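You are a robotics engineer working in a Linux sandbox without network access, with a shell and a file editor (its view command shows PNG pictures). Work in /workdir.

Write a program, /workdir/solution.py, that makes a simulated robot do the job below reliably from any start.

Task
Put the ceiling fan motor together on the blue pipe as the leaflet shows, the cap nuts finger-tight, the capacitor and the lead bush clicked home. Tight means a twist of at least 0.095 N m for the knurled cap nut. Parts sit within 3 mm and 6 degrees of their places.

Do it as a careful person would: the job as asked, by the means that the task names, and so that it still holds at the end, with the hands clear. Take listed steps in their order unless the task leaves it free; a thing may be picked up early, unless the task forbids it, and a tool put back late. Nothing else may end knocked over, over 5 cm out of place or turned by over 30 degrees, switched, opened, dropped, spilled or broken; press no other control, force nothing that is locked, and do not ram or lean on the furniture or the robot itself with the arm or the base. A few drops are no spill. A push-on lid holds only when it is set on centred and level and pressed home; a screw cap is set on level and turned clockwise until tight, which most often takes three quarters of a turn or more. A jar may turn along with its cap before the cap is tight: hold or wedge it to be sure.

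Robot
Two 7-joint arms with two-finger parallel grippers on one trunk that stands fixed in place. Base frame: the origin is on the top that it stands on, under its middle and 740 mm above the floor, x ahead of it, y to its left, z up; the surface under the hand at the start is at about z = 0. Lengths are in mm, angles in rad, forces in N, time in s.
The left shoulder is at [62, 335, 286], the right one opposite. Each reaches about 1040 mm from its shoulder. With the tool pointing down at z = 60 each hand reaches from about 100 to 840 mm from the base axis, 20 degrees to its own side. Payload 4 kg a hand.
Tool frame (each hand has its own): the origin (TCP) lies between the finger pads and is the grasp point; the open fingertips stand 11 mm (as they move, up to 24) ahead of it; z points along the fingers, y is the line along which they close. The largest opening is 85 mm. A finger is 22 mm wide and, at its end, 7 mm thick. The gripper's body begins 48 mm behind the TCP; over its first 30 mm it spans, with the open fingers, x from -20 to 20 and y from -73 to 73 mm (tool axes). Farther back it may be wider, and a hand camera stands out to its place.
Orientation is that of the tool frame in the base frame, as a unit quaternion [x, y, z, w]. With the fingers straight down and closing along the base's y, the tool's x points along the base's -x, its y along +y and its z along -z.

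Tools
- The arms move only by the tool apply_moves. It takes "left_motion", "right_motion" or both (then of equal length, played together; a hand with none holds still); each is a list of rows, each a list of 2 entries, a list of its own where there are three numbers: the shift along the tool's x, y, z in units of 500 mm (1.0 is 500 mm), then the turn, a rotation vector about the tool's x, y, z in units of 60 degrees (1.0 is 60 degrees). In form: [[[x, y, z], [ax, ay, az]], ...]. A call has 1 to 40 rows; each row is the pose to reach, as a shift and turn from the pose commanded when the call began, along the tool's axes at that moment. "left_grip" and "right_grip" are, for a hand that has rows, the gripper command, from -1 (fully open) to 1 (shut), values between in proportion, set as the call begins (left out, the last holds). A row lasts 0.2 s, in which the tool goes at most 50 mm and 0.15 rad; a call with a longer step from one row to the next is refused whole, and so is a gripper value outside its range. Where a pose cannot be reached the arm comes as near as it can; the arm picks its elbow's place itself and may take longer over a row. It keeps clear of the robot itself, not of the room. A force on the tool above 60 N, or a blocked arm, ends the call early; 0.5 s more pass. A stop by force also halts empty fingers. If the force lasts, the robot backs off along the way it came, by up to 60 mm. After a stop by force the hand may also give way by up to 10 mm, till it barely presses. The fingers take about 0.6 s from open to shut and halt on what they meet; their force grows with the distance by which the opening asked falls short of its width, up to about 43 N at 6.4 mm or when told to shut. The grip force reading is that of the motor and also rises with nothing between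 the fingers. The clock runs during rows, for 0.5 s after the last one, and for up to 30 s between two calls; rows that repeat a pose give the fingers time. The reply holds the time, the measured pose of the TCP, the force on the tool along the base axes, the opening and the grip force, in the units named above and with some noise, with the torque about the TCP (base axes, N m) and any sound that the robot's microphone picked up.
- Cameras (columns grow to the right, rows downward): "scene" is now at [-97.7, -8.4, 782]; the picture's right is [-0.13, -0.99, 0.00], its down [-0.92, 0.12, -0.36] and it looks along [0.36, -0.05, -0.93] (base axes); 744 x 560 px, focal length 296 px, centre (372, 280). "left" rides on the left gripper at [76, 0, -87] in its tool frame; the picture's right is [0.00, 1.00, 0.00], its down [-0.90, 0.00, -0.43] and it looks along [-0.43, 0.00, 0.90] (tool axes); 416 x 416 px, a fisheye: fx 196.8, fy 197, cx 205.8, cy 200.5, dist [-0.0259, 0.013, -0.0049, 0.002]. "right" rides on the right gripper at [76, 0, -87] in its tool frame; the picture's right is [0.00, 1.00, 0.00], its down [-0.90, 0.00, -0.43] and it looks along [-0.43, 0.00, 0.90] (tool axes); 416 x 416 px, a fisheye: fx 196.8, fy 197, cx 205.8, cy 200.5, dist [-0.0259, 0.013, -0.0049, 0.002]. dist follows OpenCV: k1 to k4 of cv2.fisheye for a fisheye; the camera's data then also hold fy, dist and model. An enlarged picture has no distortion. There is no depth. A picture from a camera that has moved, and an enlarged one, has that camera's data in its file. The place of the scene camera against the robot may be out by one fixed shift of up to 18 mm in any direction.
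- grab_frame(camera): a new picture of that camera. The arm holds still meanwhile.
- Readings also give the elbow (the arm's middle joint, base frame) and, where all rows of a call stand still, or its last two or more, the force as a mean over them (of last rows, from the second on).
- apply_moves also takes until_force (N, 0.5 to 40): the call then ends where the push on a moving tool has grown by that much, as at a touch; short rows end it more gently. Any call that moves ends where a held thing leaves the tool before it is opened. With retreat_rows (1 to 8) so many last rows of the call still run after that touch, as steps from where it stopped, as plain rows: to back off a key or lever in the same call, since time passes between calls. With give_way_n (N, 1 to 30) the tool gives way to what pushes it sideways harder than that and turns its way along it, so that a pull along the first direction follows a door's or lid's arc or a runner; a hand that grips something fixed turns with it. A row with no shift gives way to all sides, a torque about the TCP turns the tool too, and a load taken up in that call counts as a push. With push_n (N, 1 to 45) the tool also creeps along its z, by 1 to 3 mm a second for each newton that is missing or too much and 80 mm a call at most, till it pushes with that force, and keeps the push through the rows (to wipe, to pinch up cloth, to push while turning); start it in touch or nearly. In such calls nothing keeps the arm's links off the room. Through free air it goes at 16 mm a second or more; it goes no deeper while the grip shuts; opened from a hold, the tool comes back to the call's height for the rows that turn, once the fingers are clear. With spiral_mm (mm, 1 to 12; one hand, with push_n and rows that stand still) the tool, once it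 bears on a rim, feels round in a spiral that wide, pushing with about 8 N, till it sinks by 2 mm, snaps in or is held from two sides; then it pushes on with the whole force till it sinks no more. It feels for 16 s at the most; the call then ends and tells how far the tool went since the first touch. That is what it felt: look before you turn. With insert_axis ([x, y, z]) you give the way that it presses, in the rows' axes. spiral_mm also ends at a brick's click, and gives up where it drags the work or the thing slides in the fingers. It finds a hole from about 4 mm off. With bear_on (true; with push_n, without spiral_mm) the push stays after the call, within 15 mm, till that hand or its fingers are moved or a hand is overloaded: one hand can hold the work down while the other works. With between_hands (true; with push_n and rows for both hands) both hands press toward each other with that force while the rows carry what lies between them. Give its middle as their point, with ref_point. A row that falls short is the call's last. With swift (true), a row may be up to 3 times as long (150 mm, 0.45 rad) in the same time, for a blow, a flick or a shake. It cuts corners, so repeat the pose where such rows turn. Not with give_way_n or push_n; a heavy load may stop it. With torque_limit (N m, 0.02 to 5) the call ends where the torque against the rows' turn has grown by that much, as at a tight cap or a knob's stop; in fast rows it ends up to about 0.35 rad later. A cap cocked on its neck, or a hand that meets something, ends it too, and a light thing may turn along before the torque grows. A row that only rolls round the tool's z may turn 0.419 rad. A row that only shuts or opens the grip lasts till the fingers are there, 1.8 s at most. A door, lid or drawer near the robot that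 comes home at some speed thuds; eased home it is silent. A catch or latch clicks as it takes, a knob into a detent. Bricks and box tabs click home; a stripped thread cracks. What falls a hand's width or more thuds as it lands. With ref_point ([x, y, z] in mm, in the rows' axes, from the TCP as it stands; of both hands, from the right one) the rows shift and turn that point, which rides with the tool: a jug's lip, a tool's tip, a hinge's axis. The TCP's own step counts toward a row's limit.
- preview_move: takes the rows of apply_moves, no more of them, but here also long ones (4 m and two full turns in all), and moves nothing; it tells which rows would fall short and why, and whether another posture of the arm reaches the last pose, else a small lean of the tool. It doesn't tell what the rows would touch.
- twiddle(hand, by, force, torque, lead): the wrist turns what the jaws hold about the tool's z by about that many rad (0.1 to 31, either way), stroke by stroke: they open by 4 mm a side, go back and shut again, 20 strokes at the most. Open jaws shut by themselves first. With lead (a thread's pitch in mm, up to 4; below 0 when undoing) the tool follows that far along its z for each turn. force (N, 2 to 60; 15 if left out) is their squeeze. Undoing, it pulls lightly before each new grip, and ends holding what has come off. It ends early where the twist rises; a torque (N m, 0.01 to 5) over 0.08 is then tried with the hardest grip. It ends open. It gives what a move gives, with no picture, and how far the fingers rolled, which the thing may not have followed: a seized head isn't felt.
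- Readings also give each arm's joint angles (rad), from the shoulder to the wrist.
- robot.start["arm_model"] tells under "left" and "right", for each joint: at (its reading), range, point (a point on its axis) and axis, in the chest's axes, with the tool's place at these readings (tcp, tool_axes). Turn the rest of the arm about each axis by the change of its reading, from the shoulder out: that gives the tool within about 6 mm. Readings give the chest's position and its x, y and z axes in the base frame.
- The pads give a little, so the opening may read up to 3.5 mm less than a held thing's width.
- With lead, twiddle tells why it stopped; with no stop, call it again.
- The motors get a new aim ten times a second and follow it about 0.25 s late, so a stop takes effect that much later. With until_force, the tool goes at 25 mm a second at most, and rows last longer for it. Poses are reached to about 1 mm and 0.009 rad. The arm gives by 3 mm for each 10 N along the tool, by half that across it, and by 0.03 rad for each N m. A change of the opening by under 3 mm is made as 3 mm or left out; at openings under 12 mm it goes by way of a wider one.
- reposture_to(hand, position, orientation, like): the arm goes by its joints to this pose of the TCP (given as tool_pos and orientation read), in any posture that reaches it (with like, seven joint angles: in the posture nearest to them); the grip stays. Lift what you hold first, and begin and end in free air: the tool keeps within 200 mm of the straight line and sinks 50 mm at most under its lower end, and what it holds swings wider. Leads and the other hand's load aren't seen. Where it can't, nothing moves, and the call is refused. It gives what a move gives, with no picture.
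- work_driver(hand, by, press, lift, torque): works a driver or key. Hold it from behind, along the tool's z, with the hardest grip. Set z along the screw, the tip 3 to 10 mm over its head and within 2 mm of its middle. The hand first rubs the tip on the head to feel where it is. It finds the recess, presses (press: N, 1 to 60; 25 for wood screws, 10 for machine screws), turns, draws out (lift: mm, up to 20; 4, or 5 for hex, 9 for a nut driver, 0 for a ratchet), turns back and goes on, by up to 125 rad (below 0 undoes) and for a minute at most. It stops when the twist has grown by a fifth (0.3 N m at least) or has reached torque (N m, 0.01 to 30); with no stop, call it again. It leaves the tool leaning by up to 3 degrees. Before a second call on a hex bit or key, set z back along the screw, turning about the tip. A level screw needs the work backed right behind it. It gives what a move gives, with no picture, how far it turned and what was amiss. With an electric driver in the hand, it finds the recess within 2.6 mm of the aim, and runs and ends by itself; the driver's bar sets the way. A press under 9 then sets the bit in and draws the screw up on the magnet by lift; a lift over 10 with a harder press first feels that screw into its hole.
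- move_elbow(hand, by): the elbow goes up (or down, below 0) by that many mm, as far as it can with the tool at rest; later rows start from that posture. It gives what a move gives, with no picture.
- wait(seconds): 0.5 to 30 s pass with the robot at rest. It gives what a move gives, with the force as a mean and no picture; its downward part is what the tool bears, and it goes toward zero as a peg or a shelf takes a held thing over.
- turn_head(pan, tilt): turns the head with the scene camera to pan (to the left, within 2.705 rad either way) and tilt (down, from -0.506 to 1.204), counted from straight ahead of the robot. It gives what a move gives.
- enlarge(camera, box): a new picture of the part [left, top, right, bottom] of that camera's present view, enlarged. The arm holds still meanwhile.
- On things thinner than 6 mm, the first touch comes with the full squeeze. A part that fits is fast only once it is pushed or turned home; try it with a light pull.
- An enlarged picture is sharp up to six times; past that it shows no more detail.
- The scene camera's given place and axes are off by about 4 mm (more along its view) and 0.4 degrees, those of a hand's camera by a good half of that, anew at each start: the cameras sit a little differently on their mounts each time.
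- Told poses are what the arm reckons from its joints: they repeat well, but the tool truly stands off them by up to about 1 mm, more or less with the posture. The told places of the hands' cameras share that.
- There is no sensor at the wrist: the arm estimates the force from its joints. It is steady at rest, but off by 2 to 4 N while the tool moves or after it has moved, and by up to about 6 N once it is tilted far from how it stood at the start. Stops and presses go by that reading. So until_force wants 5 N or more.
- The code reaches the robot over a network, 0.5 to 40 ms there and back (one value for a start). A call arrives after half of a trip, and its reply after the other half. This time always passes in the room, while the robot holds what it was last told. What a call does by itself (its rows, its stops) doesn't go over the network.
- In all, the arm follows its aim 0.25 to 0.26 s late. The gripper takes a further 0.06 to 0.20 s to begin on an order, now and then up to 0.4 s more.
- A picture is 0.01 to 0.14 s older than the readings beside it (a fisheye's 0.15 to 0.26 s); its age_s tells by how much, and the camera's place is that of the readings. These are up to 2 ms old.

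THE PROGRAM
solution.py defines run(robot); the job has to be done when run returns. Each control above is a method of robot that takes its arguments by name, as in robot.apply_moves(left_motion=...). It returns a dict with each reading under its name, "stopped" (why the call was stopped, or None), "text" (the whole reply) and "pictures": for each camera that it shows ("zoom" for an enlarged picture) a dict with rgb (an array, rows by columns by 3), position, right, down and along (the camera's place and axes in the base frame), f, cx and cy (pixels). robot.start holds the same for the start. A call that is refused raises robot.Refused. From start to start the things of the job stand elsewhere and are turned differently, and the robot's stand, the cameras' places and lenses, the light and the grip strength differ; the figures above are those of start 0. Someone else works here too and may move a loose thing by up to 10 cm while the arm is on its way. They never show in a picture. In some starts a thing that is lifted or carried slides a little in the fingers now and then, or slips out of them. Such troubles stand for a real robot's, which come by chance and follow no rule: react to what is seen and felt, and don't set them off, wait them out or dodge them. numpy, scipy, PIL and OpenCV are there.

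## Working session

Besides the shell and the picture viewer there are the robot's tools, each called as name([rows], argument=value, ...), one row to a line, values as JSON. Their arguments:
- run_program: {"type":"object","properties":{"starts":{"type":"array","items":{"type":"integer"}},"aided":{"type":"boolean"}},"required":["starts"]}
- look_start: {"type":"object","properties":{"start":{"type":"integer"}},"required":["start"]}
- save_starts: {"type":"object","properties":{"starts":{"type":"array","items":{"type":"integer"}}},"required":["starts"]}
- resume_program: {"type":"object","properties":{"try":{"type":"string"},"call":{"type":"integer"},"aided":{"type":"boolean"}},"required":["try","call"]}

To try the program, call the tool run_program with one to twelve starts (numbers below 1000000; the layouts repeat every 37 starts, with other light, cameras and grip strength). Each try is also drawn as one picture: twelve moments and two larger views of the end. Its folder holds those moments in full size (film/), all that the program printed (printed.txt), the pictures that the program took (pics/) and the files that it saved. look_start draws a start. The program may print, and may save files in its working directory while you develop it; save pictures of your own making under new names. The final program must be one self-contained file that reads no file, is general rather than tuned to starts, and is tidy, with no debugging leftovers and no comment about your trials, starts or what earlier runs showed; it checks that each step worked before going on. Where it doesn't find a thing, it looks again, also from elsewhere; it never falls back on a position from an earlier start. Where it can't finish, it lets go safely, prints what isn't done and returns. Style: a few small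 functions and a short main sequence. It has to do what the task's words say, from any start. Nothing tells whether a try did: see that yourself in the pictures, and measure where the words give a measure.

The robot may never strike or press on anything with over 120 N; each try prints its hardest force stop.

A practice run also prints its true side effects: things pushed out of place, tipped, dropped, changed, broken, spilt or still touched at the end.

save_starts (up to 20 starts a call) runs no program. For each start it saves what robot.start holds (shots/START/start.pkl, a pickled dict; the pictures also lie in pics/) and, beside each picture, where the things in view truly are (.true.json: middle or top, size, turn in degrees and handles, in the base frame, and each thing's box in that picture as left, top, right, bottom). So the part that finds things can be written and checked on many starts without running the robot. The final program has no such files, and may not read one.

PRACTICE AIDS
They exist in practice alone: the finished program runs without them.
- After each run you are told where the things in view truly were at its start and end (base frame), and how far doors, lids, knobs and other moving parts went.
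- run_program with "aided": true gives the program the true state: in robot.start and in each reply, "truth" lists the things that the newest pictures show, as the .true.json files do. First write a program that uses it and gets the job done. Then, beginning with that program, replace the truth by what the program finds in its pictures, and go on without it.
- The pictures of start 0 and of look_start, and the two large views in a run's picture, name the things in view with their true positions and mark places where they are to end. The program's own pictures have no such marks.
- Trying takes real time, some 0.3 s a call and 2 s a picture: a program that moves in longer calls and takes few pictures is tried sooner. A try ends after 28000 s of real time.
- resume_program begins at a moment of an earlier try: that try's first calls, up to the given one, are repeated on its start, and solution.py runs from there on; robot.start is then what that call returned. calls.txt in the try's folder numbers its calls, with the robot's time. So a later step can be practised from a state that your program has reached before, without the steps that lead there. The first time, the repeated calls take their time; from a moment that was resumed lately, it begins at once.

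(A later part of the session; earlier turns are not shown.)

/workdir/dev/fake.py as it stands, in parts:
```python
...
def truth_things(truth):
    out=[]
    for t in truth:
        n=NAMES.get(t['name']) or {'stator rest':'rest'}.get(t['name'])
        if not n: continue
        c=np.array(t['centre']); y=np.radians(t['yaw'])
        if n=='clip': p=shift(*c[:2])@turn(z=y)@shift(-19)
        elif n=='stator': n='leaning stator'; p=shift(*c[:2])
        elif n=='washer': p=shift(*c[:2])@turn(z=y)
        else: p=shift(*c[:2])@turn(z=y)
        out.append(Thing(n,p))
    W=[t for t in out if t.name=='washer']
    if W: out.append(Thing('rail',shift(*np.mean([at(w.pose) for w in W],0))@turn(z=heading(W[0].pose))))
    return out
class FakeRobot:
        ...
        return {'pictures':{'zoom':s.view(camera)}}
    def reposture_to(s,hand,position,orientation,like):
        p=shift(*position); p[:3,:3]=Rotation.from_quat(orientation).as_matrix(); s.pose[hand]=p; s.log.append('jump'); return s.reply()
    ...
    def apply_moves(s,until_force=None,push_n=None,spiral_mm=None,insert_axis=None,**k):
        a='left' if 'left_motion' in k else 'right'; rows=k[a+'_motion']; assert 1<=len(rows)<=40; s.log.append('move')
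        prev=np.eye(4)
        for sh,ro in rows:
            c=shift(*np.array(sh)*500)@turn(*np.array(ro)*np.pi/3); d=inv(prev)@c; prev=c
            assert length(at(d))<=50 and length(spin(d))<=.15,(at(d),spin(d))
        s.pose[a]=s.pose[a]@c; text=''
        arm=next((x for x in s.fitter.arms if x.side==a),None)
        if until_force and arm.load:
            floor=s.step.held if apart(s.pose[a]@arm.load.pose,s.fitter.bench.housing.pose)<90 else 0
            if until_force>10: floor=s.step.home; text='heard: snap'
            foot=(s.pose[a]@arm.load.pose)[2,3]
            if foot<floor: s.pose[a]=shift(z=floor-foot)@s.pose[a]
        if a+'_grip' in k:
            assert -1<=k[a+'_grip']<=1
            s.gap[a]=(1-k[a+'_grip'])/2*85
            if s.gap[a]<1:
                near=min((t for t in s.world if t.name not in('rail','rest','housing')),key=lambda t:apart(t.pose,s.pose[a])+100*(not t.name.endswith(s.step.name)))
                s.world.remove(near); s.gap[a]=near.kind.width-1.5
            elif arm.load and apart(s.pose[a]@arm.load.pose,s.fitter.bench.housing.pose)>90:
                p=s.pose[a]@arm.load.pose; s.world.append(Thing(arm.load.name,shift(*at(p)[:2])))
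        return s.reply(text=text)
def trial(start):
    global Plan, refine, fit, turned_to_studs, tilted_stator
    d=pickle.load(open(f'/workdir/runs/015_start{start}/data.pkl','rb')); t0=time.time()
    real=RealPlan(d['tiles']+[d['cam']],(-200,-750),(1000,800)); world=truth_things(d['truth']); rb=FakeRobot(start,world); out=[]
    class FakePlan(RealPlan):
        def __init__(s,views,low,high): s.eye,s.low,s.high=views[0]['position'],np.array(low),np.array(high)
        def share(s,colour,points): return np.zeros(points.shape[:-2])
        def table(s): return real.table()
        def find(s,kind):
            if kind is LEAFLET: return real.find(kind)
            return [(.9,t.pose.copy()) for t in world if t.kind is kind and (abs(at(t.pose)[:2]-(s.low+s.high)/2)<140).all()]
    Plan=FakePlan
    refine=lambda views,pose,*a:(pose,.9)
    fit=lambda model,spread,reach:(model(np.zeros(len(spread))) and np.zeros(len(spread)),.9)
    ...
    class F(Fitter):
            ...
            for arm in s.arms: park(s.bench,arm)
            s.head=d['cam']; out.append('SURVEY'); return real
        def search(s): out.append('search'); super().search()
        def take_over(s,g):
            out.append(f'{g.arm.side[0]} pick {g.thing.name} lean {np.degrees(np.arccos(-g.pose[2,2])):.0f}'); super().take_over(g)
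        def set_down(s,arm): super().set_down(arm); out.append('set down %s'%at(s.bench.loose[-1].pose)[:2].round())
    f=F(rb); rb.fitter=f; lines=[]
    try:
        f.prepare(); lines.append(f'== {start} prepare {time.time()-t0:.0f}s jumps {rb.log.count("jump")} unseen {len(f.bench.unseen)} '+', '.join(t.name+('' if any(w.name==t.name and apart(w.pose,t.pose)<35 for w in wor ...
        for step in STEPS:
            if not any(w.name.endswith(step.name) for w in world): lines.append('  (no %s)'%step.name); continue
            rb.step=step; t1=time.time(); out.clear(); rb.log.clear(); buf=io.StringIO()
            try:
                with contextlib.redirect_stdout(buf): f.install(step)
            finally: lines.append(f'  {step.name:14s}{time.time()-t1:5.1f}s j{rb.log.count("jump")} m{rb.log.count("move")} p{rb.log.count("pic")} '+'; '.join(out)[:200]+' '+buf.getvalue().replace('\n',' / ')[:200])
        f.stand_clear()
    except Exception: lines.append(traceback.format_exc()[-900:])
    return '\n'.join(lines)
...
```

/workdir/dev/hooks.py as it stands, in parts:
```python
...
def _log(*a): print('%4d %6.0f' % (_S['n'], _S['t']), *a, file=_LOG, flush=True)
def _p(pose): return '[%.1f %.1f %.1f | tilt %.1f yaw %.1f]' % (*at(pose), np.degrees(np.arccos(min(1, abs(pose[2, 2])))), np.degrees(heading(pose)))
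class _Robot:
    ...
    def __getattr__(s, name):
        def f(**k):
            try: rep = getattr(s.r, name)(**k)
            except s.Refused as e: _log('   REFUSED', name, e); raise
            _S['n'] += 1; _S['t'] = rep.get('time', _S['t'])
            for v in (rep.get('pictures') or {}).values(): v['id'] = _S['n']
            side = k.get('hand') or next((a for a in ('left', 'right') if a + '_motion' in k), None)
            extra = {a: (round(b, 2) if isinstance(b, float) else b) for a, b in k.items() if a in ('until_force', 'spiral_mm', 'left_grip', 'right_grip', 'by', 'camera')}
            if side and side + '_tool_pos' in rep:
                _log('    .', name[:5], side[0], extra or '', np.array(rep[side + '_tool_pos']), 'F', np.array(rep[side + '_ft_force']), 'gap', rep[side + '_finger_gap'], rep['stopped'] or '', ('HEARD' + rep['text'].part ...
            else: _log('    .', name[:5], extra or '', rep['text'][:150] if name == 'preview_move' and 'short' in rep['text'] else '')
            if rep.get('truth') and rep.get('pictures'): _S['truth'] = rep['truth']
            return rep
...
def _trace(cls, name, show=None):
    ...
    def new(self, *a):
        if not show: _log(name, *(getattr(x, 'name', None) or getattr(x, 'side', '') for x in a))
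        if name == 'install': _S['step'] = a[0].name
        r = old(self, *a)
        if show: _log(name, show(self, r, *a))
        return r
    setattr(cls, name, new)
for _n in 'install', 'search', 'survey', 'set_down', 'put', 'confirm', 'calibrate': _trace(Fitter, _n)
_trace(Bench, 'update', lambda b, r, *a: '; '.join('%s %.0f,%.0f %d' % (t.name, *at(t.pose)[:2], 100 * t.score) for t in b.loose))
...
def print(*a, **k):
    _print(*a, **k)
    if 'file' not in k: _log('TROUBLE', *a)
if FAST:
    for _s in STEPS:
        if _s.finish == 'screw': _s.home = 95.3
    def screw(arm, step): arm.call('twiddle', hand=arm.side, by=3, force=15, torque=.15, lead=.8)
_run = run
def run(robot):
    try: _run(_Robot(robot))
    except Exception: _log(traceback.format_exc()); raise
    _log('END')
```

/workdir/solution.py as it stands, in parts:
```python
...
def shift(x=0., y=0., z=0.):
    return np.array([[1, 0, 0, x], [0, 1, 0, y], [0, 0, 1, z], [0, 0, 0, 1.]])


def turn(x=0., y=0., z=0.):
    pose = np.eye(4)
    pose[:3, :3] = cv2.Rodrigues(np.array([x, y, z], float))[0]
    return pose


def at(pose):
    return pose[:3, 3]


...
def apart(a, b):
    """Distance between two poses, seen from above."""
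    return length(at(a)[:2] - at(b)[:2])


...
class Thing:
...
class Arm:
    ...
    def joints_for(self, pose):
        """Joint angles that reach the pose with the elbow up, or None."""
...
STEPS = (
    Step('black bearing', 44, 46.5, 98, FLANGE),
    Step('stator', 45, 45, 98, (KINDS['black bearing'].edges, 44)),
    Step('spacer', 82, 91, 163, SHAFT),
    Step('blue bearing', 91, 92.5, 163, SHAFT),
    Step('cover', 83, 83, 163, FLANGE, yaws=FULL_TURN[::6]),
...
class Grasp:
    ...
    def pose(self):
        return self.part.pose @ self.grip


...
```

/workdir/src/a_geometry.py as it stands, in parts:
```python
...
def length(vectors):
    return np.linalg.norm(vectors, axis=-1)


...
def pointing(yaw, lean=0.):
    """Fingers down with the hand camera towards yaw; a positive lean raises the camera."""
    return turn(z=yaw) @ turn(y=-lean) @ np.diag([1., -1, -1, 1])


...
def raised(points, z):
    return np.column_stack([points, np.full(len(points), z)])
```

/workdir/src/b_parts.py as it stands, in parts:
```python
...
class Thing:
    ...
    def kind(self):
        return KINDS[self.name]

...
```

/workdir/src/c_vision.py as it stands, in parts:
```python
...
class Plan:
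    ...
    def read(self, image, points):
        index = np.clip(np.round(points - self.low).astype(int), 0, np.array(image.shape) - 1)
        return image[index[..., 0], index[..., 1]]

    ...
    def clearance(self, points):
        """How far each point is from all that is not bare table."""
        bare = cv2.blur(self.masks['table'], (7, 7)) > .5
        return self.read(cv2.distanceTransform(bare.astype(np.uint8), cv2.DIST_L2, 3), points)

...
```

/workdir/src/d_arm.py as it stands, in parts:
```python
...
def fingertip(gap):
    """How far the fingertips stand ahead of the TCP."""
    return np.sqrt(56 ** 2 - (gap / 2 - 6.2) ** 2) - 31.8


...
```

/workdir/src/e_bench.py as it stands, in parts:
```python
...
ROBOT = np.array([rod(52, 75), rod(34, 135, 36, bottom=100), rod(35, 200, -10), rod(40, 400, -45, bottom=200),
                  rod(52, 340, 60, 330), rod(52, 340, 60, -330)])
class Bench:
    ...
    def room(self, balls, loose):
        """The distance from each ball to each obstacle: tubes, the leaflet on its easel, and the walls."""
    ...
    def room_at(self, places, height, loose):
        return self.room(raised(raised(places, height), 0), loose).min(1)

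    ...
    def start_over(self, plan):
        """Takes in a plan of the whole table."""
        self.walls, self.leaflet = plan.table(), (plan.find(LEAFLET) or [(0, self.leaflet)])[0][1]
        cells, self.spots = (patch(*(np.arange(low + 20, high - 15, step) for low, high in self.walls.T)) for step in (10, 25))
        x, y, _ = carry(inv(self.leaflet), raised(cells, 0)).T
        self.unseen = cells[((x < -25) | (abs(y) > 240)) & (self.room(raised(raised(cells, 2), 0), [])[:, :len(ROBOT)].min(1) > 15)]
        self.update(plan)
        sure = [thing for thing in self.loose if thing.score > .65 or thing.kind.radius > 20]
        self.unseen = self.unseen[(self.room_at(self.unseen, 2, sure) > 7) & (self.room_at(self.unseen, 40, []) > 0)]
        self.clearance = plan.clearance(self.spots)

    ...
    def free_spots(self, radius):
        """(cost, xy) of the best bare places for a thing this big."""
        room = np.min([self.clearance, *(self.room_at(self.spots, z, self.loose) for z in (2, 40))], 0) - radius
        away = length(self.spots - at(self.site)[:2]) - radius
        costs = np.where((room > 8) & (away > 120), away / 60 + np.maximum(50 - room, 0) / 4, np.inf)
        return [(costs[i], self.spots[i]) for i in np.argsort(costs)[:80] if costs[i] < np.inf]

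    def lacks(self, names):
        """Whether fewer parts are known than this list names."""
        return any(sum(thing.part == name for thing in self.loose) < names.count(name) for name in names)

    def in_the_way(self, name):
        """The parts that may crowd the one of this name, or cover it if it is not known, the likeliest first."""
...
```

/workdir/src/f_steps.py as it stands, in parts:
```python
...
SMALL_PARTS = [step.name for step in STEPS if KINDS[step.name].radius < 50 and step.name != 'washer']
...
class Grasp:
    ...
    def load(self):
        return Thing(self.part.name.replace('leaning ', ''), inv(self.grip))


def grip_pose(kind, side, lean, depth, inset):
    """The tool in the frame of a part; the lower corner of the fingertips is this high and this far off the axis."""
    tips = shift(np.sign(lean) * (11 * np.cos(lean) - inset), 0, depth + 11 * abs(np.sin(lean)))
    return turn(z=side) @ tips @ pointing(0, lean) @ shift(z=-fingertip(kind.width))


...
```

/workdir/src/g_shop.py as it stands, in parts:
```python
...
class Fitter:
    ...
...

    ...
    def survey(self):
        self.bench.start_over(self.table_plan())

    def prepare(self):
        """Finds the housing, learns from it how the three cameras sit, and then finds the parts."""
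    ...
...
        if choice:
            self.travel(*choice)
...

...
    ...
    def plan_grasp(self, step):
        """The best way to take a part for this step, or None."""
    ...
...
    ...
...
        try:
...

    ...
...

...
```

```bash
        arm.feel(shift(z=step.entry + 8 - arm.foot()) @ arm.pose)
        if arm.foot() > step.entry + 6:
            break
    raise Failed('it did not run down tight')


def is_seated(arm, thing):
    edges = thing.kind.edges
    found, quality = refine([arm.look_at(thing.pose, edges)], thing.pose, edges, (1, 1, 1.5, 0, 0, .03))
    return quality > .2 and alike(found, thing.pose, 3, .09)


# ---------------------------------------------------------------- the fitter

GRASP_SPREAD = {'stator': (1, 1, 1, .015, .015, 0), 'housing': (1, 1, 1, .01, .01, 0), 'capacitor': (2, 2, 1, 0, 0, 0)}


class Fitter:
    def __init__(self, robot):
        self.robot, self.arms = robot, [Arm(robot, 'left'), Arm(robot, 'right')]
        self.head_error, self.bench = np.zeros(3), None
        self.tried = []     # tool poses that were used in vain in this step
        self.chances = 0    # how often the part may still be offered to its seat as it is held

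    def holder(self):
        return next((arm for arm in self.arms if arm.load), None)

    def at_work(self):
        """The arm that is not parked."""
        return self.arms[self.arms[0].parked]

    def doubt(self, pose):
        return 25 * sum(alike(pose, tried, 50, .6) for tried in self.tried)

    def travel(self, arm, pose):
        for other in self.arms:
            if other is not arm:
                park(self.bench, other)
        if arm.parked:
            arm.jump(porch(arm))
        go(self.bench, arm, pose)

    # ------------------------------------------------------------ finding things

    def head_view(self, points):
        pixels = project(self.head, points)
        box = np.clip([pixels.min(0), pixels.max(0)], 0, self.head['rgb'].shape[1::-1]).ravel()
        view = self.robot.enlarge(camera='scene', box=box.tolist())['pictures']['zoom']
        return dict(view, position=view['position'] + self.head_error)

    def table_plan(self):
        for arm in self.arms:
            park(self.bench, arm)
        self.robot.turn_head(pan=0, tilt=1.204)
        self.head = self.robot.grab_frame(camera='scene')['pictures']['scene']
        tiles = [self.head_view(raised(middle + patch((-265, 265), (-255, 255)), 0))
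                 for middle in patch((110, 620), (-440, 40, 520))]
        return Plan(tiles + [dict(self.head, position=self.head['position'] + self.head_error)], (-200, -750), (1000, 800))

    def survey(self):
        self.bench.start_over(self.table_plan())

    def prepare(self):
        """Finds the housing, learns from it how the three cameras sit, and then finds the parts."""
        self.bench = Bench(self.table_plan())
        housing = self.bench.housing
        view = self.head_view(carry(housing.pose, raised(ring(100), housing.kind.level)))
        from_head = refine([view], housing.pose, housing.kind.edges, (6, 6, 12, 0, 0, 0), 4)[0]
        for arm in self.arms:
            self.calibrate(arm)
        self.head_error += at(self.bench.housing.pose) - at(from_head)
        self.survey()

    def calibrate(self, arm):
        """Looks at the empty housing from four sides: that gives its place and the error of the hand's camera."""
        pose, kind, views = self.bench.housing.pose, KINDS['housing'], []
        away = at(pose) - arm.shoulder
        for twist, back, height in (-2.36, 0, 215), (-.79, 70, 200), (.79, 0, 135), (2.36, 0, 215):
            tool = shift(*at(pose)[:2], height) @ pointing(np.arctan2(away[1], away[0]) + twist) @ shift(x=-back)
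            if arm.joints_for(tool) is not None:
                self.travel(arm, tool)
                views.append(arm.look(carry(pose, raised(ring(90 if views else 120), kind.level))))
            if len(views) == 1:
                for _, found in Plan(views, at(pose)[:2] - 200, at(pose)[:2] + 200).find(HOUSING_ON_PIPE)[:1]:
                    pose = at_height(found, ON_PIPE) @ turn(z=heading(pose))
        if len(views) > 2:
            x, quality = fit(lambda x: [(corrected(view, x[:6]), shift(*x[6:]) @ pose, kind.edges) for view in views],
                             (2, 2, 2, .004, .004, .004, 4, 4), 6)
            if quality < .3:
                raise Failed('the housing does not look as it should')
            arm.lens_error += x[:6]
            views = [corrected(view, x[:6]) for view in views]
            pose = turned_to_studs(views, shift(*x[6:]) @ pose, STEEL, 59)
            self.bench.set_site(refine(views, pose, STUD_ENDS, (0, 0, 0, 0, 0, .02), 2)[0])

    def look_around(self, arm, xy):
        arm.grip(OPEN)
        self.bench.update(Plan([arm.look(raised(xy + ring(150), 0))], xy - 190, xy + 190))

    def look_into(self, points):
        """Looks round the first of these points, from where most of them can be seen."""
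        choice = viewpoint(self.bench, self.arms, points)
        if choice:
            self.travel(*choice)
            self.look_around(choice[0], points[0, :2])
            self.bench.mark_seen(choice[0].camera(choice[0].pose)['position'], points[0, :2])

    def search(self, names):
        """Looks into the places that no camera has seen, until parts of all these names are known."""
        for _ in range(12):
            if self.bench.lacks(names) and len(self.bench.unseen):
                places = self.bench.hiding_place()
                self.bench.unseen = self.bench.unseen[length(self.bench.unseen - places[0]) > 20]
                try:
                    self.look_into(raised(places, 5))
                except Failed as trouble:
                    print(f'searching: {trouble}')

    def study(self, arm, thing):
        """Finds what a plan does not show: how a big part leans, and where it has its studs or holes."""
        if thing.name not in ('housing', 'cover', 'leaning stator'):
            return
        points = carry(thing.pose, np.vstack([raised(ring(95), thing.kind.level), raised(ring(45), thing.kind.height)]))
        views = [arm.look(points)]
        if thing.name == 'cover':
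            pose = refine(views, thing.pose, thing.kind.edges[:1], (3, 3, 0, 0, 0, 0), 5)[0]
            thing.pose = turned_to_studs(views, pose, -RED, 2)
            return
        choice = viewpoint(self.bench, [arm], round_about(at(thing.pose) + 70 * UP, 10), views[0]['position'])
        if choice:
            self.travel(*choice)
            views.append(arm.look(points))
        if thing.name == 'housing':
            pose = refine(views, thing.pose, thing.kind.edges, (6, 6, 6, .06, .06, 0), 8)[0]
            thing.pose = turned_to_studs(views, pose, STEEL, 59)
        else:
            thing.name = 'stator'
            thing.pose = refine(views, tilted_stator(views, thing.pose), thing.kind.edges, (2, 2, 2, .03, .03, 0), 4)[0]

    # ------------------------------------------------------------ planning

    def plan_fit(self, arm, load, step):
        """The seat, turned as suits the arm best, or None if the load cannot be fitted as it is held."""
        if step.aside or load.name != step.name or -load.pose[2, 2] < np.cos(load.kind.lean):
            return None
        seats = [step.seat(self.bench.site, yaw) for yaw in step.yaws]
        options = [(self.doubt(seat @ inv(load.pose)), seat) for seat in seats]
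        return cheapest(options, lambda seat, _: path_cost(
            self.bench, arm, way_to_fit(seat, step, load), load.kind.width + SPARE, self.bench.loose))

    def plan_grasp(self, step):
        """The best way to take a part for this step, or None."""
        def further_cost(grasp, limit):
            arm, others, path = grasp.arm, self.bench.others(grasp.thing), way_to_pick(grasp)
            cost = path_cost(self.bench, arm, path, grasp.gap, others)
            if cost < limit:
                eye = arm.camera(path[1])['position']
                cost += min(30, crowding(self.bench, load_balls(between(path)[1:], grasp.load), others))
                cost += 3 * sum(self.bench.hidden(eye, point, others) for point in grasp.thing.rims()[:12:3])
            return cost + 12 * (cost < limit and (not grasp.firm or self.plan_fit(arm, grasp.load, step) is None))

        things = [thing for thing in self.bench.loose
                  if step.takes(thing) and sum(apart(thing.pose, tried) < 30 for tried in self.tried) < 5]
        return cheapest([(cost + 20 * (1 - thing.score) + self.doubt(part.pose @ grip), Grasp(arm, thing, part, grip, firm))
                         for thing in things for cost, part, grip, firm in ways_to_hold(thing) for arm in self.arms],
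                        further_cost)

    def sight(self, step):
        """Finds a part for the step, looks at it and its neighbours from above and plans the grasp."""
        looked = None
        for _ in range(6):
            self.search([step.name])
            grasp = self.plan_grasp(step)
            if not grasp:
                break
            if looked is not None and apart(grasp.thing.pose, looked) < 60:
                self.study(self.at_work(), grasp.thing)
                return self.plan_grasp(step) or grasp
            looked = grasp.thing.pose
            self.tried.append(grasp.pose)
            self.travel(grasp.arm, way_to_pick(grasp)[-1])
            self.tried.pop()
            self.look_around(grasp.arm, at(looked)[:2])
        raise Missing(f'no {step.name} was found where it can be taken')

    # ------------------------------------------------------------ handling

    def pick(self, step):
        grasp = self.sight(step)
        arm, part, kind, path = grasp.arm, grasp.part, grasp.part.kind, way_to_pick(grasp)
        self.tried.append(grasp.pose)
        self.travel(arm, path[2])
        if not arm.can_follow(path[1::-1]):
            raise Failed('the arm cannot get there')
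        arm.grip(grasp.gap)
        try:
            arm.move(path[1])
            if kind.edges:
                view = arm.look_at(part.pose, kind.edges)
                part.pose, quality = refine([view], part.pose, kind.edges, GRASP_SPREAD.get(part.name, (2, 2, .1, 0, 0, .03)))
                if quality < .3:
                    raise Failed('it is not there as expected')
            arm.move(grasp.pose @ shift(z=-50))
            arm.feel(grasp.pose, 8, 4)
            if not alike(arm.pose, grasp.pose, 2.5, .03):
                raise Failed('the fingers met something')
            arm.grip(0)
            if not arm.holds(kind):
                arm.grip(grasp.gap)
                raise Failed('the fingers did not get it')
            self.take_over(grasp)
        finally:
            withdraw(arm, [arm.pose @ shift(z=-60)] if arm.load else path[1:2])
        if not arm.holds(kind):
            raise Failed('it slipped out')

    def take_over(self, grasp):
        """Notes the part as held, centred by the closing pads, and the place under it as not yet seen."""
        pose = inv(grasp.arm.pose) @ grasp.part.pose
        grasp.arm.load = Thing(grasp.part.name, shift(y=-(inv(grasp.arm.pose) @ grasp.pose)[1, 3]) @ pose)
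        self.bench.loose.remove(grasp.thing)
        if grasp.thing.kind.radius > 50:
            self.bench.unseen = np.vstack([self.bench.unseen, at(grasp.thing.pose)[:2] + patch(*[range(-40, 41, 10)] * 2)])
        self.tried.pop()
        self.chances = 3 * grasp.firm

    def set_down(self, arm):
        """Stands the load on a free place where both hands can take it from straight above."""
        load, options = arm.load, []
        for cost, xy in self.bench.free_spots(load.kind.radius):
            awkward = sum(a.joints_for(shift(*xy, z) @ pointing(0)) is None for a in self.arms for z in (25, 275))
            yaws = [heading(self.bench.site)] if load.name == 'housing' else FULL_TURN
            poses = [shift(*xy) @ turn(z=yaw) @ inv(load.pose) for yaw in yaws]
            options += [(cost + 5 * awkward + self.doubt(pose), pose) for pose in poses]
        pose = cheapest(options, lambda pose, _: path_cost(
            self.bench, arm, [pose, lifted(pose, load)], load.kind.width + SPARE, self.bench.loose))
        if pose is None:
            raise Failed('there is no place to set it down')
        self.tried.append(pose)
        self.travel(arm, lifted(pose, load))
        if not arm.can_follow([pose]):
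            raise Failed('the arm cannot get there')
        try:
            arm.move(shift(z=30) @ pose)
            arm.feel(shift(z=-5) @ pose, 6)
            if arm.foot() > 6 and load.kind.edges:
                check_hold(arm)
            if arm.foot() > 6 or not arm.holds(load.kind):
                raise Failed('it did not get down to the table')
            standing = arm.pose @ load.pose
            arm.grip(load.kind.width + SPARE + 6)
            arm.load = None
            self.bench.loose.append(Thing(load.name, shift(*at(standing)[:2]) @ turn(z=heading(standing))))
            self.tried.pop()
        finally:
            withdraw(arm, [])

    def put(self, arm, step, seat):
        path = way_to_fit(seat, step, arm.load)
        self.tried.append(seat @ inv(arm.load.pose))
        self.chances -= 1
        self.travel(arm, path[3])
        try:
            arm.move(path[2])
            check_hold(arm)
            aimed = aimed_seat(self.bench, arm, step, seat)
            lower(arm, step, aimed)
            if step.finish == 'click':
                click(self.bench, arm, step)
            if step.finish == 'screw':
                screw(arm, step)
            arm.grip(arm.load.kind.width + SPARE)
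            arm.load, fitted = None, Thing(step.name, shift(*at(aimed) - at(seat)) @ seat)
            withdraw(arm, [shift(z=50) @ arm.pose])
        finally:
            withdraw(arm, [])
        self.confirm(arm, fitted)

    def confirm(self, arm, fitted):
        """Looks whether the part sits in its place, from other sides too if it does not seem to."""
        for _ in range(3):
            if is_seated(arm, fitted):
                return self.bench.fixed.append(fitted)
            top = round_about(carry(fitted.pose, (fitted.kind.level + 8) * UP), 10)
            self.travel(*viewpoint(self.bench, [arm], top, arm.camera(arm.pose)['position']) or (arm, arm.pose))
        self.survey()
        raise Failed('it is not to be seen in its place')

    def recover(self):
        arm = self.holder()
        if arm:
            arm.call('wait', seconds=1)
            if not arm.holds(arm.load.kind):
                arm.load = None
                self.survey()

    # ------------------------------------------------------------ the job

    def handle(self, step):
        """Takes a part for the step and fits it, setting it down for a better grip where that is needed."""
        self.tried = []
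        for _ in range(16):
            arm = self.holder()
            try:
                if not arm:
                    self.pick(step)
                elif self.chances and (seat := self.plan_fit(arm, arm.load, step)) is not None:
                    return self.put(arm, step, seat)
                elif step.aside:
                    return self.set_down(arm)
                else:
                    self.set_down(arm)
            except Missing:
                raise
            except Failed as trouble:
                print(f'{step.name}: {trouble}')
                self.recover()
        raise Failed(f'the {step.name} could not be put in its place')

    def put_aside(self, thing):
        try:
            self.handle(Step(thing.part, aside=thing))
        except Missing as trouble:
            print(trouble)

    def install(self, step):
        """Carries out a step; where its part cannot be had, looks anew and then clears away what may be in the way."""
        for cleared in -1, 0, 1:
            try:
                return self.handle(step)
            except Missing as trouble:
                print(trouble)
                self.survey()
                for thing in self.bench.in_the_way(step.name)[cleared:cleared + 1]:
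                    self.put_aside(thing)
        self.handle(step)

    def take_stock(self):
        """Makes sure of the small parts before the housing is filled, since some may lie in the pipe under it."""
        self.search(SMALL_PARTS)
        if self.bench.lacks(SMALL_PARTS):
            self.empty_pipe()

    def empty_pipe(self):
        """Lifts the housing off, takes out what lies in the pipe and puts the housing back."""
        bench = self.bench
        bench.loose.append(bench.fixed.pop())
        self.put_aside(Thing('housing', bench.housing.pose))
        for _ in range(6):
            self.look_into(round_about(at(bench.site) + 5 * UP, 53))
            inside = [thing for thing in bench.loose if thing.kind.width and apart(thing.pose, bench.site) < 60]
            if not inside:
                break
            self.put_aside(inside[0])
        self.install(HOUSING)
        self.calibrate(self.at_work())

    def stand_clear(self):
        """Sets down what is still held and takes both hands away."""
        for arm, _ in product(self.arms, range(3)):
            try:
                if arm.load:
                    self.set_down(arm)
                park(self.bench, arm)
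            except Failed as trouble:
                print(f'{arm.side} hand: {trouble}')
                self.recover()


def run(robot):
    fitter, steps = Fitter(robot), list(STEPS)
    try:
        fitter.prepare()
        fitter.take_stock()
        while steps:
            fitter.install(steps[0])
            steps.pop(0)
    except Failed as trouble:
        print(f'Stopped, since {trouble}. Not fitted:', ', '.join(step.name for step in steps))
    fitter.stand_clear()
E
tail -c 50 src/d_arm.py | od -c | tail -3
sed -i 's/STEEL,97/STEEL,59/; s/p=f\[.after.\]\[0\]\[1\]; print(run,.studs./p=f["after"][0][1]@shift(z=38); print(run,"studs"/' /tmp/st3.py; python3 /tmp/st3.py
```

```text
0000040   o   s   e   ,       e   d   g   e   s   )   [   0   ]   )  \n
0000060  \n  \n
0000062
016_start0 79 q 0.85 tilt 21 -> 19 z 7  0.8s
016_start4 79 q 0.88 tilt 2 -> 0 z 0  0.7s
016_start4 91 q 0.89 tilt 2 -> 0 z -0  0.7s
016_start4 118 q 0.89 tilt 1 -> 0 z 1  0.8s
016_start4 146 q 0.90 tilt 2 -> 0 z 1  0.7s
016_start9 94 q 0.65 tilt 24 -> 23 z 10  0.7s
016_start9 109 q 0.87 tilt 23 -> 23 z 10  0.8s
016_start16 79 q 0.88 tilt 2 -> 0 z -1  0.7s
016_start16 91 q 0.88 tilt 2 -> 0 z 1  0.7s
016_start0 studs [np.float64(-0.1), np.float64(0.3), np.float64(-0.1)]
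016_start0 studs [np.float64(0.3), np.float64(-0.1), np.float64(-0.1)]
016_start0 cover 2.9 0.8
016_start4 studs [np.float64(-0.1), np.float64(0.3), np.float64(-0.1)]
016_start4 studs [np.float64(-0.1), np.float64(-0.1), np.float64(-0.1)]
016_start9 studs [np.float64(-0.6), np.float64(-0.1), np.float64(-0.1)]
016_start9 studs [np.float64(0.3), np.float64(-0.1), np.float64(-0.1)]
016_start16 studs [np.float64(0.3), np.float64(-0.6), np.float64(0.3)]
016_start16 studs [np.float64(-0.1), np.float64(-0.1), np.float64(-0.1)]
016_start16 cover -10.4 0.63
```

```bash
cd /workdir; python3 - <<'E'
def sub(path, old, new):
    s=open(path).read(); assert s.count(old)==1, (s.count(old), path, old); open(path,'w').write(s.replace(old,new))
G='src/g_shop.py'; E_='src/e_bench.py'
sub(G,'''            self.search([step.name])
            grasp = self.plan_grasp(step)
            if not grasp:
                break
''','''            grasp = self.plan_grasp(step)
            if not grasp and not step.aside:
                self.search([step.name] * (1 + self.bench.count(step.name)))
                grasp = self.plan_grasp(step)
            if not grasp:
                break
''')
sub(E_,'''    def lacks(self, names):
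        """Whether fewer parts are known than this list names."""
        return any(sum(thing.part == name for thing in self.loose) < names.count(name) for name in names)
''','''    def count(self, name):
        return sum(thing.part == name for thing in self.loose)

    def lacks(self, names):
        """Whether fewer parts are known than this list names."""
        return any(self.count(name) < names.count(name) for name in names)
''')
sub(G,'''        for cleared in -1, 0, 1:
            try:
                return self.handle(step)
            except Missing as trouble:
                print(trouble)
                self.survey()
                for thing in self.bench.in_the_way(step.name)[cleared:cleared + 1]:
                    self.put_aside(thing)
        self.handle(step)
''','''        cleared = []
        for again in False, True, True:
            try:
                return self.handle(step)
            except Missing as trouble:
                print(trouble)
                self.survey()
                for thing in [t for t in self.bench.in_the_way(step.name) if again and t.part not in cleared][:1]:
                    cleared.append(thing.part)
                    self.put_aside(thing)
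        self.handle(step)
''')
sub(G,'''        bench.loose.append(bench.fixed.pop())
        self.put_aside(Thing('housing', bench.housing.pose))
''','''        bench.loose.append(replace(bench.fixed.pop()))
        self.put_aside(bench.housing)
''')
H='dev/hooks.py'
sub(H,"except s.Refused as e: _log('   REFUSED', name, e); raise","except s.Refused as e: _log('   REFUSED', name, e, np.array(k.get('position', 0)), np.array(k.get('like', 0))); raise")
sub(H,"'gap', rep[side + '_finger_gap'],","'gap', rep[side + '_finger_gap'], 'gf', rep[side + '_gripper_force'],")
sub(H,"for _n in 'install', 'search', 'survey', 'set_down', 'put', 'confirm', 'calibrate': _trace(Fitter, _n)","for _n in 'handle', 'look_into', 'survey', 'set_down', 'put', 'confirm', 'calibrate', 'empty_pipe': _trace(Fitter, _n)\n_trace(Bench, 'set_site', lambda b, r, *a: _p(b.site))")
sub(H,"if name == 'install':","if name == 'handle':")
sub(H,"(getattr(x, 'name', None) or getattr(x, 'side', '') for x in a)","(getattr(x, 'name', None) or getattr(x, 'side', None) or (x[0] if isinstance(x, np.ndarray) else '') for x in a)")
sub(H,"    if 'file' not in k: _log('TROUBLE', *a)\n","    if 'file' not in k:\n        _log('TROUBLE', *a); _S['troubles'] = _S.get('troubles', 0) + 1\n        if _S['troubles'] > CAP: raise _Enough()\nclass _Enough(BaseException): pass\n")
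sub(H,"    except Exception: _log(traceback.format_exc()); raise\n","    except _Enough: _log('CAP')\n    except Exception: _log(traceback.format_exc()); raise\n")
sub(H,"_run = run\n","if UPTO is not None: STEPS = STEPS[:UPTO]\n_run = run\n")
K='dev/fake.py'
sub(K,"def reposture_to(s,hand,position,orientation,like):","def reposture_to(s,hand,position,orientation,like=None):")
sub(K,"floor=s.step.held if apart(s.pose[a]@arm.load.pose,s.fitter.bench.housing.pose)<90 else 0","floor=s.step.held if apart(s.pose[a]@arm.load.pose,s.fitter.bench.site)<90 else 0")
sub(K,"if t.name not in('rail','rest','housing'))","if t.name not in('rail','rest'))")
sub(K,"        def search(s): out.append('search'); super().search()\n","        def look_into(s,p):\n            super().look_into(p); a=s.at_work(); out.append('look %d,%d %s(%d,%d)'%(*p[0,:2],a.side[0],*at(a.pose)[:2]))\n        def handle(s,step): rb.step=step; super().handle(step)\n")
sub(K,"out.append(f'{g.arm.side[0]} pick {g.thing.name} lean {np.degrees(np.arccos(-g.pose[2,2])):.0f}')","out.append(f'{g.arm.side[0]} pick {g.thing.name} lean {np.degrees(np.arccos(-g.pose[2,2])):.0f}'+' EDGE'*(not g.firm)+' swing %.1f'%g.arm.joints_for(g.pose)[0])")
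sub(K,"        for step in STEPS:\n","        out.clear(); t1=time.time(); f.take_stock(); lines.append(f'  stock {time.time()-t1:5.1f}s '+'; '.join(out))\n        for step in STEPS:\n")
sub(K,"        else: p=shift(*c[:2])@turn(z=y)\n","        elif n=='housing': continue\n        else: p=shift(*c[:2])@turn(z=y)\n")
sub(K,"rb=FakeRobot(start,world); out=[]\n","rb=FakeRobot(start,world); out=[]\n    world+=[Thing(n,shift(x,y)) for n,x,y in {0:[('nut',300,-41)],9:[('spacer',395,88)]}.get(start,[])]\n")
sub(K,"        f.prepare(); lines","        f.prepare(); world.append(Thing('housing',f.bench.housing.pose)); lines")
sub(K,"if t.kind is kind and (abs","if t.kind is kind and t.name!='housing' and (abs")
sub(K,"        def table(s): return real.table()\n","        def table(s): return real.table()\n        def clearance(s,p): return real.clearance(p)\n")
E
cat > build.sh <<'E'
#!/bin/bash
# build.sh final | dev | fast  [steps to do] [cap on troubles]
cd /workdir
cat src/*.py | sed -e :a -e '/^\n*$/{$d;N;ba' -e '}' > solution.py
if [ "$1" != final ]; then (echo; echo "FAST, UPTO, CAP = $([ "$1" = fast ] && echo True || echo False), ${2:-None}, ${3:-10}"; cat dev/hooks.py) >> solution.py; fi
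python3 -m py_compile solution.py && wc -l solution.py
E
time OMP_NUM_THREADS=1 python3 dev/fake.py 0 9 13 17 2>&1 | cut -c1-700
```

```text
== 0 prepare 18s jumps 18 unseen 905  missing: nut, nut
tep=step; super().handle(step)
                                      ~~~~~~~~~~~~~~^^^^^^
  File "/workdir/src/g_shop.py", line 452, in handle
    self.pick(step)
    ~~~~~~~~~^^^^^^
  File "/workdir/src/g_shop.py", line 335, in pick
    grasp = self.sight(step)
  File "/workdir/src/g_shop.py", line 316, in sight
    grasp = self.plan_grasp(step)
  File "/workdir/src/g_shop.py", line 309, in plan_grasp
    for thing in things for cost, part, grip, firm in ways_to_hold(thing) for arm in self.arms],
                                                      ~~~~~~~~~~~~^^^^^^^
  File "/workdir/src/f_steps.py", line 81, in ways_to_hold
    for side, lean in product(kind.sides * (kind.radius < 50 and kind.grip > 0), (.17, .26, .35, -.17, -.26, -.35)):
                              ~~~~~~~~~~~^~~~~~~~~~~~~~~~~~~~~~~~~~~~~~~~~~~~~~
TypeError: can't multiply sequence by non-int of type 'numpy.bool'

== 9 prepare 16s jumps 18 unseen 837 rest(FALSE 412,-89) missing: black bearing, spacer
tep=step; super().handle(step)
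                                      ~~~~~~~~~~~~~~^^^^^^
  File "/workdir/src/g_shop.py", line 452, in handle
    self.pick(step)
    ~~~~~~~~~^^^^^^
  File "/workdir/src/g_shop.py", line 335, in pick
    grasp = self.sight(step)
  File "/workdir/src/g_shop.py", line 316, in sight
    grasp = self.plan_grasp(step)
  File "/workdir/src/g_shop.py", line 309, in plan_grasp
    for thing in things for cost, part, grip, firm in ways_to_hold(thing) for arm in self.arms],
                                                      ~~~~~~~~~~~~^^^^^^^
  File "/workdir/src/f_steps.py", line 81, in ways_to_hold
    for side, lean in product(kind.sides * (kind.radius < 50 and kind.grip > 0), (.17, .26, .35, -.17, -.26, -.35)):
                              ~~~~~~~~~~~^~~~~~~~~~~~~~~~~~~~~~~~~~~~~~~~~~~~~~
TypeError: can't multiply sequence by non-int of type 'numpy.bool'

== 13 prepare 17s jumps 18 unseen 829 rest(FALSE 308,-106) missing: washer, nut
  stock   0.2s look 337,123 r(336,122); look 127,383 r(195,344)
  black bearing   0.8s j2 m15 p5 r pick black bearing lean 0 swing 1.1 
  stator          0.0s j0 m0 p0  
tep=step; super().handle(step)
                                      ~~~~~~~~~~~~~~^^^^^^
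  File "/workdir/src/g_shop.py", line 452, in handle
    self.pick(step)
    ~~~~~~~~~^^^^^^
  File "/workdir/src/g_shop.py", line 335, in pick
    grasp = self.sight(step)
  File "/workdir/src/g_shop.py", line 316, in sight
    grasp = self.plan_grasp(step)
  File "/workdir/src/g_shop.py", line 309, in plan_grasp
    for thing in things for cost, part, grip, firm in ways_to_hold(thing) for arm in self.arms],
                                                      ~~~~~~~~~~~~^^^^^^^
  File "/workdir/src/f_steps.py", line 81, in ways_to_hold
    for side, lean in product(kind.sides * (kind.radius < 50 and kind.grip > 0), (.17, .26, .35, -.17, -.26, -.35)):
                              ~~~~~~~~~~~^~~~~~~~~~~~~~~~~~~~~~~~~~~~~~~~~~~~~~
TypeError: can't multiply sequence by non-int of type 'numpy.bool'

== 17 prepare 17s jumps 18 unseen 856 rest(FALSE 358,-53) missing: nut, nut, nut
  stock   0.3s look 396,127 l(396,128); look 126,377 l(195,417); look 196,487 l(265,527)
  black bearing   1.1s j5 m15 p5 r pick black bearing lean 10 swing 1.4 
  stator          0.0s j0 m0 p0  
tep=step; super().handle(step)
                                      ~~~~~~~~~~~~~~^^^^^^
  File "/workdir/src/g_shop.py", line 452, in handle
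    self.pick(step)
    ~~~~~~~~~^^^^^^
  File "/workdir/src/g_shop.py", line 335, in pick
    grasp = self.sight(step)
  File "/workdir/src/g_shop.py", line 316, in sight
    grasp = self.plan_grasp(step)
  File "/workdir/src/g_shop.py", line 309, in plan_grasp
    for thing in things for cost, part, grip, firm in ways_to_hold(thing) for arm in self.arms],
                                                      ~~~~~~~~~~~~^^^^^^^
  File "/workdir/src/f_steps.py", line 81, in ways_to_hold
    for side, lean in product(kind.sides * (kind.radius < 50 and kind.grip > 0), (.17, .26, .35, -.17, -.26, -.35)):
                              ~~~~~~~~~~~^~~~~~~~~~~~~~~~~~~~~~~~~~~~~~~~~~~~~~
TypeError: can't multiply sequence by non-int of type 'numpy.bool'

real	0m37.593s
user	1m7.668s
sys	0m4.440s
```

```bash
cd /workdir; python3 - <<'E'
def sub(path, old, new):
    s=open(path).read(); assert s.count(old)==1, (s.count(old), path, old); open(path,'w').write(s.replace(old,new))
sub('src/f_steps.py','''    for side, lean in product(kind.sides * (kind.radius < 50 and kind.grip > 0), (.17, .26, .35, -.17, -.26, -.35)):
        yield 25 + 15 * lying, thing, grip_pose(kind, side, lean, 1, 17), False
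    for end, lean in product((0, np.pi) * lying, (1.13, .96, .8)):
        part = Thing('capacitor', thing.pose @ turn(z=end) @ shift(-24, 0, 13.5) @ turn(y=np.pi / 2))
        yield 5 * (1.13 - lean), part, shift(z=24) @ pointing(0, lean) @ shift(z=5.5 - fingertip(27)), True
''','''    if thing.part in SMALL_PARTS:
        for side, lean in product(kind.sides, (.17, .26, .35, -.17, -.26, -.35)):
            yield 25 + 15 * lying, thing, grip_pose(kind, side, lean, 1, 17), False
    if lying:
        for end, lean in product((0, np.pi), (1.13, .96, .8)):
            part = Thing('capacitor', thing.pose @ turn(z=end) @ shift(-24, 0, 13.5) @ turn(y=np.pi / 2))
            yield 5 * (1.13 - lean), part, shift(z=24) @ pointing(0, lean) @ shift(z=5.5 - fingertip(27)), True
''')
E
time OMP_NUM_THREADS=1 python3 dev/fake.py 0 9 13 17 2>&1 | cut -c1-700
```

```text
== 0 prepare 17s jumps 18 unseen 905  missing: nut, nut
  stock   3.4s look 404,23 r(402,22); look 374,-186 r(372,-187); look 134,-376 r(201,-414); look 144,363 r(170,317); look 104,-16 r(104,-18); look 404,-56 r(402,-57); look 204,-486 r(271,-446); look 204,473 r(204,312); look 664,-336 r(637,-382); look -55,-46 l(-56,-124); look 114,-576 l(194,-435); look 334,-426 l(266,-386); l pick housing lean 0 swing -0.9; set down [584. 344.]; look 335,-12 l(334,-10); l pick nut lean 20 EDGE swing -0.7; set down [259. 119.]; look 335,-12 l(333,-11); l pick housing lean 0 swing 0.0
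  black bearing   0.5s j2 m16 p5 l pick black bearing lean 0 swing -1.4 
  stator          0.7s j4 m15 p7 l pick stator lean 0 swing -1.1 
  spacer          1.4s j2 m16 p5 l pick spacer lean 20 swing -1.2 
  blue bearing    2.0s j2 m16 p5 l pick blue bearing lean 10 swing -1.2 
  cover           0.3s j2 m16 p6 l pick cover lean 0 swing -0.3 
  washer          0.2s j5 m15 p5 r pick washer lean 0 swing 1.3 
  washer          0.3s j2 m16 p5 r pick washer lean 0 swing 1.4 
  washer          0.2s j2 m16 p5 r pick washer lean 0 swing 1.4 
  washer          0.1s j2 m16 p5 r pick washer lean 0 swing 1.3 
  nut             0.9s j2 m16 p5 r pick nut lean 0 swing 1.2 
  nut             0.8s j2 m16 p5 r pick nut lean 0 swing 1.2 
  nut             1.1s j5 m16 p5 l pick nut lean 0 swing -1.2 
  nut             1.0s j7 m29 p7 r pick nut lean 30 swing 1.3; set down [259. 119.]; r pick nut lean 0 swing 1.2 
  clip            0.2s j2 m16 p5 r pick clip lean 0 swing 1.1 
  capacitor       0.6s j5 m29 p7 r pick lying capacitor lean 25 swing 0.1; set down [259. 119.]; r pick capacitor lean 0 swing 1.2 
  bush            1.0s j2 m16 p5 r pick bush lean 0 swing 0.3 
== 9 prepare 15s jumps 18 unseen 837 rest(FALSE 412,-89) missing: black bearing, spacer
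  stock   3.4s look 459,114 r(459,113); look 139,374 r(184,348); look 439,44 r(438,43); look 199,484 r(199,323); look 519,94 r(440,94); look 99,34 r(100,34); look 139,-365 r(219,-365); look 539,104 r(538,103); look 209,614 l(208,613); look 539,-95 l(538,-95); look 439,-125 l(438,-124); look 79,-15 l(78,-14); l pick housing lean 0 swing -0.6; set down [ 205. -221.]; look 383,99 l(382,100); l pick spacer lean 10 swing -0.6; set down [305. -71.]; look 383,99 l(382,99); l pick housing lean 0 swing -1.3
  black bearing   0.5s j2 m16 p5 l pick black bearing lean 0 swing -0.5 
  stator          0.9s j4 m15 p7 l pick stator lean 10 swing -0.9 
  spacer          0.6s j2 m16 p5 l pick spacer lean 0 swing -1.0 
  blue bearing    0.6s j2 m16 p5 l pick blue bearing lean 0 swing -1.1 
  cover           0.2s j2 m16 p6 l pick cover lean 0 swing 0.1 
  washer          0.3s j5 m15 p5 r pick washer lean 0 swing 1.2 
  washer          0.2s j2 m16 p5 r pick washer lean 0 swing 1.2 
  washer          0.3s j2 m16 p5 r pick washer lean 10 swing 1.2 
  washer          0.2s j2 m16 p5 r pick washer lean 10 swing 1.2 
  nut             1.3s j2 m16 p5 r pick nut lean 0 swing 1.3 
  nut             1.1s j2 m16 p5 r pick nut lean 0 swing 1.2 
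  nut             0.4s j2 m16 p5 r pick nut lean 0 swing 1.0 
  nut             1.5s j4 m29 p7 r pick nut lean 20 swing 1.3; set down [255.  54.]; r pick nut lean 0 swing 1.1 
  clip            0.1s j5 m16 p5 l pick clip lean 0 swing -1.2 
  capacitor       0.7s j7 m29 p7 r pick lying capacitor lean 25 swing 1.2; set down [255.  54.]; r pick capacitor lean 0 swing 1.1 
  bush            2.5s j4 m29 p7 r pick bush lean 10 swing 0.8; set down [255.  29.]; r pick bush lean 0 swing 1.1 
== 13 prepare 17s jumps 18 unseen 829 rest(FALSE 308,-106) missing: washer, nut
  stock   0.2s look 337,123 r(336,122); look 127,383 r(195,344)
  black bearing   0.8s j2 m15 p5 r pick black bearing lean 0 swing 1.1 
  stator          1.1s j7 m14 p7 l pick stator lean 0 swing -1.3 
  spacer          0.9s j2 m16 p5 l pick spacer lean 0 swing -1.0 
  blue bearing    0.7s j2 m16 p5 l pick blue bearing lean 0 swing -1.3 
  cover           0.6s j3 m15 p6 l pick cover lean 10 swing -0.2 
  washer          0.5s j5 m16 p5 r pick washer lean 0 swing 1.4 
  washer          0.6s j3 m16 p5 r pick washer lean 10 swing 1.3 
  washer          0.4s j2 m16 p5 r pick washer lean 10 swing 1.4 
  washer          0.6s j2 m16 p5 r pick washer lean 30 swing 1.3 
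  nut             2.2s j5 m16 p5 l pick nut lean 0 swing 0.4 
  nut             2.9s j11 m28 p7 r pick nut lean 20 swing 1.9; set down [92. 78.]; r pick nut lean 0 swing 1.5 
  nut             2.7s j7 m29 p7 l pick nut lean 43 swing 0.9; set down [392. -47.]; l pick nut lean 0 swing -0.8 
  nut             2.5s j7 m29 p7 r pick nut lean 20 swing 1.5; set down [92. 78.]; r pick nut lean 0 swing 1.5 
  clip            0.1s j2 m16 p5 r pick clip lean 0 swing 0.2 
  capacitor       1.4s j7 m29 p7 r pick lying capacitor lean 25 swing 0.3; set down [-83. 128.]; r pick capacitor lean 0 swing 1.9 
  bush            1.6s j8 m29 p7 l pick bush lean 20 swing -1.7; set down [ 317. -247.]; l pick bush lean 0 swing -1.2 
== 17 prepare 16s jumps 18 unseen 856 rest(FALSE 358,-53) missing: nut, nut, nut
  stock   0.3s look 396,127 l(396,128); look 126,377 l(195,417); look 196,487 l(265,527)
  black bearing   1.1s j5 m15 p5 r pick black bearing lean 10 swing 1.4 
  stator          1.0s j7 m14 p7 l pick stator lean 0 swing -1.4 
  spacer          0.9s j2 m16 p5 l pick spacer lean 0 swing -0.7 
  blue bearing    0.5s j2 m16 p5 l pick blue bearing lean 0 swing -0.8 
  cover           0.4s j2 m16 p6 l pick cover lean 0 swing -0.1 
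  washer          0.4s j5 m16 p5 r pick washer lean 0 swing 1.3 
  washer          0.4s j2 m16 p5 r pick washer lean 0 swing 1.3 
  washer          0.4s j2 m16 p5 r pick washer lean 10 swing 1.3 
  washer          0.2s j2 m16 p5 r pick washer lean 10 swing 1.3 
  nut             1.1s j2 m16 p5 r pick nut lean 0 swing 1.4 
  nut             3.1s j4 m29 p7 r pick nut lean 20 swing 1.4; set down [242.  23.]; r pick nut lean 0 swing 1.1 
  nut             2.2s j7 m29 p7 l pick nut lean 20 swing 0.9; set down [217.  48.]; l pick nut lean 0 swing -1.1 
  nut             1.6s j4 m29 p7 l pick nut lean 30 swing 1.1; set down [217.  48.]; l pick nut lean 0 swing -1.1 
  clip            0.1s j2 m16 p5 l pick clip lean 0 swing -1.2 
  capacitor       1.0s j5 m28 p7 l pick lying capacitor lean 25 swing -0.9; set down [267.  -2.]; l pick capacitor lean 0 swing -1.0 
  bush            0.7s j2 m16 p5 l pick bush lean 0 swing -1.0 
real	1m7.386s
user	2m6.025s
sys	0m4.065s
```

```bash
cd /workdir; python3 - <<'E'
def sub(path, old, new):
    s=open(path).read(); assert s.count(old)==1, (s.count(old), path, old); open(path,'w').write(s.replace(old,new))
E_='src/e_bench.py'
sub(E_,"        self.unseen = cells[((x < -25) | (abs(y) > 240)) & (self.room(raised(raised(cells, 2), 0), [])[:, :len(ROBOT)].min(1) > 15)]\n",
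"        self.unseen = cells[((x < -25) | (abs(y) > 240)) & (length(cells) > 100)]\n")
sub(E_,"(self.room_at(self.unseen, 2, sure) > 7) & (self.room_at(self.unseen, 40, []) > 0)]","(self.room_at(self.unseen, 2, sure) > 7) & (self.room_at(self.unseen, 40, []) > 5)]")
sub(E_,'''        costs = np.where((room > 8) & (away > 120), away / 60 + np.maximum(50 - room, 0) / 4, np.inf)
''','''        costs = away / 60 + np.maximum(50 - room, 0) / 4 + np.maximum(200 - self.spots[:, 0], 0) / 20
        costs[(room < 8) | (away < 120)] = np.inf
''')
E
./build.sh fast None 10
```

```text
1474 solution.py
```

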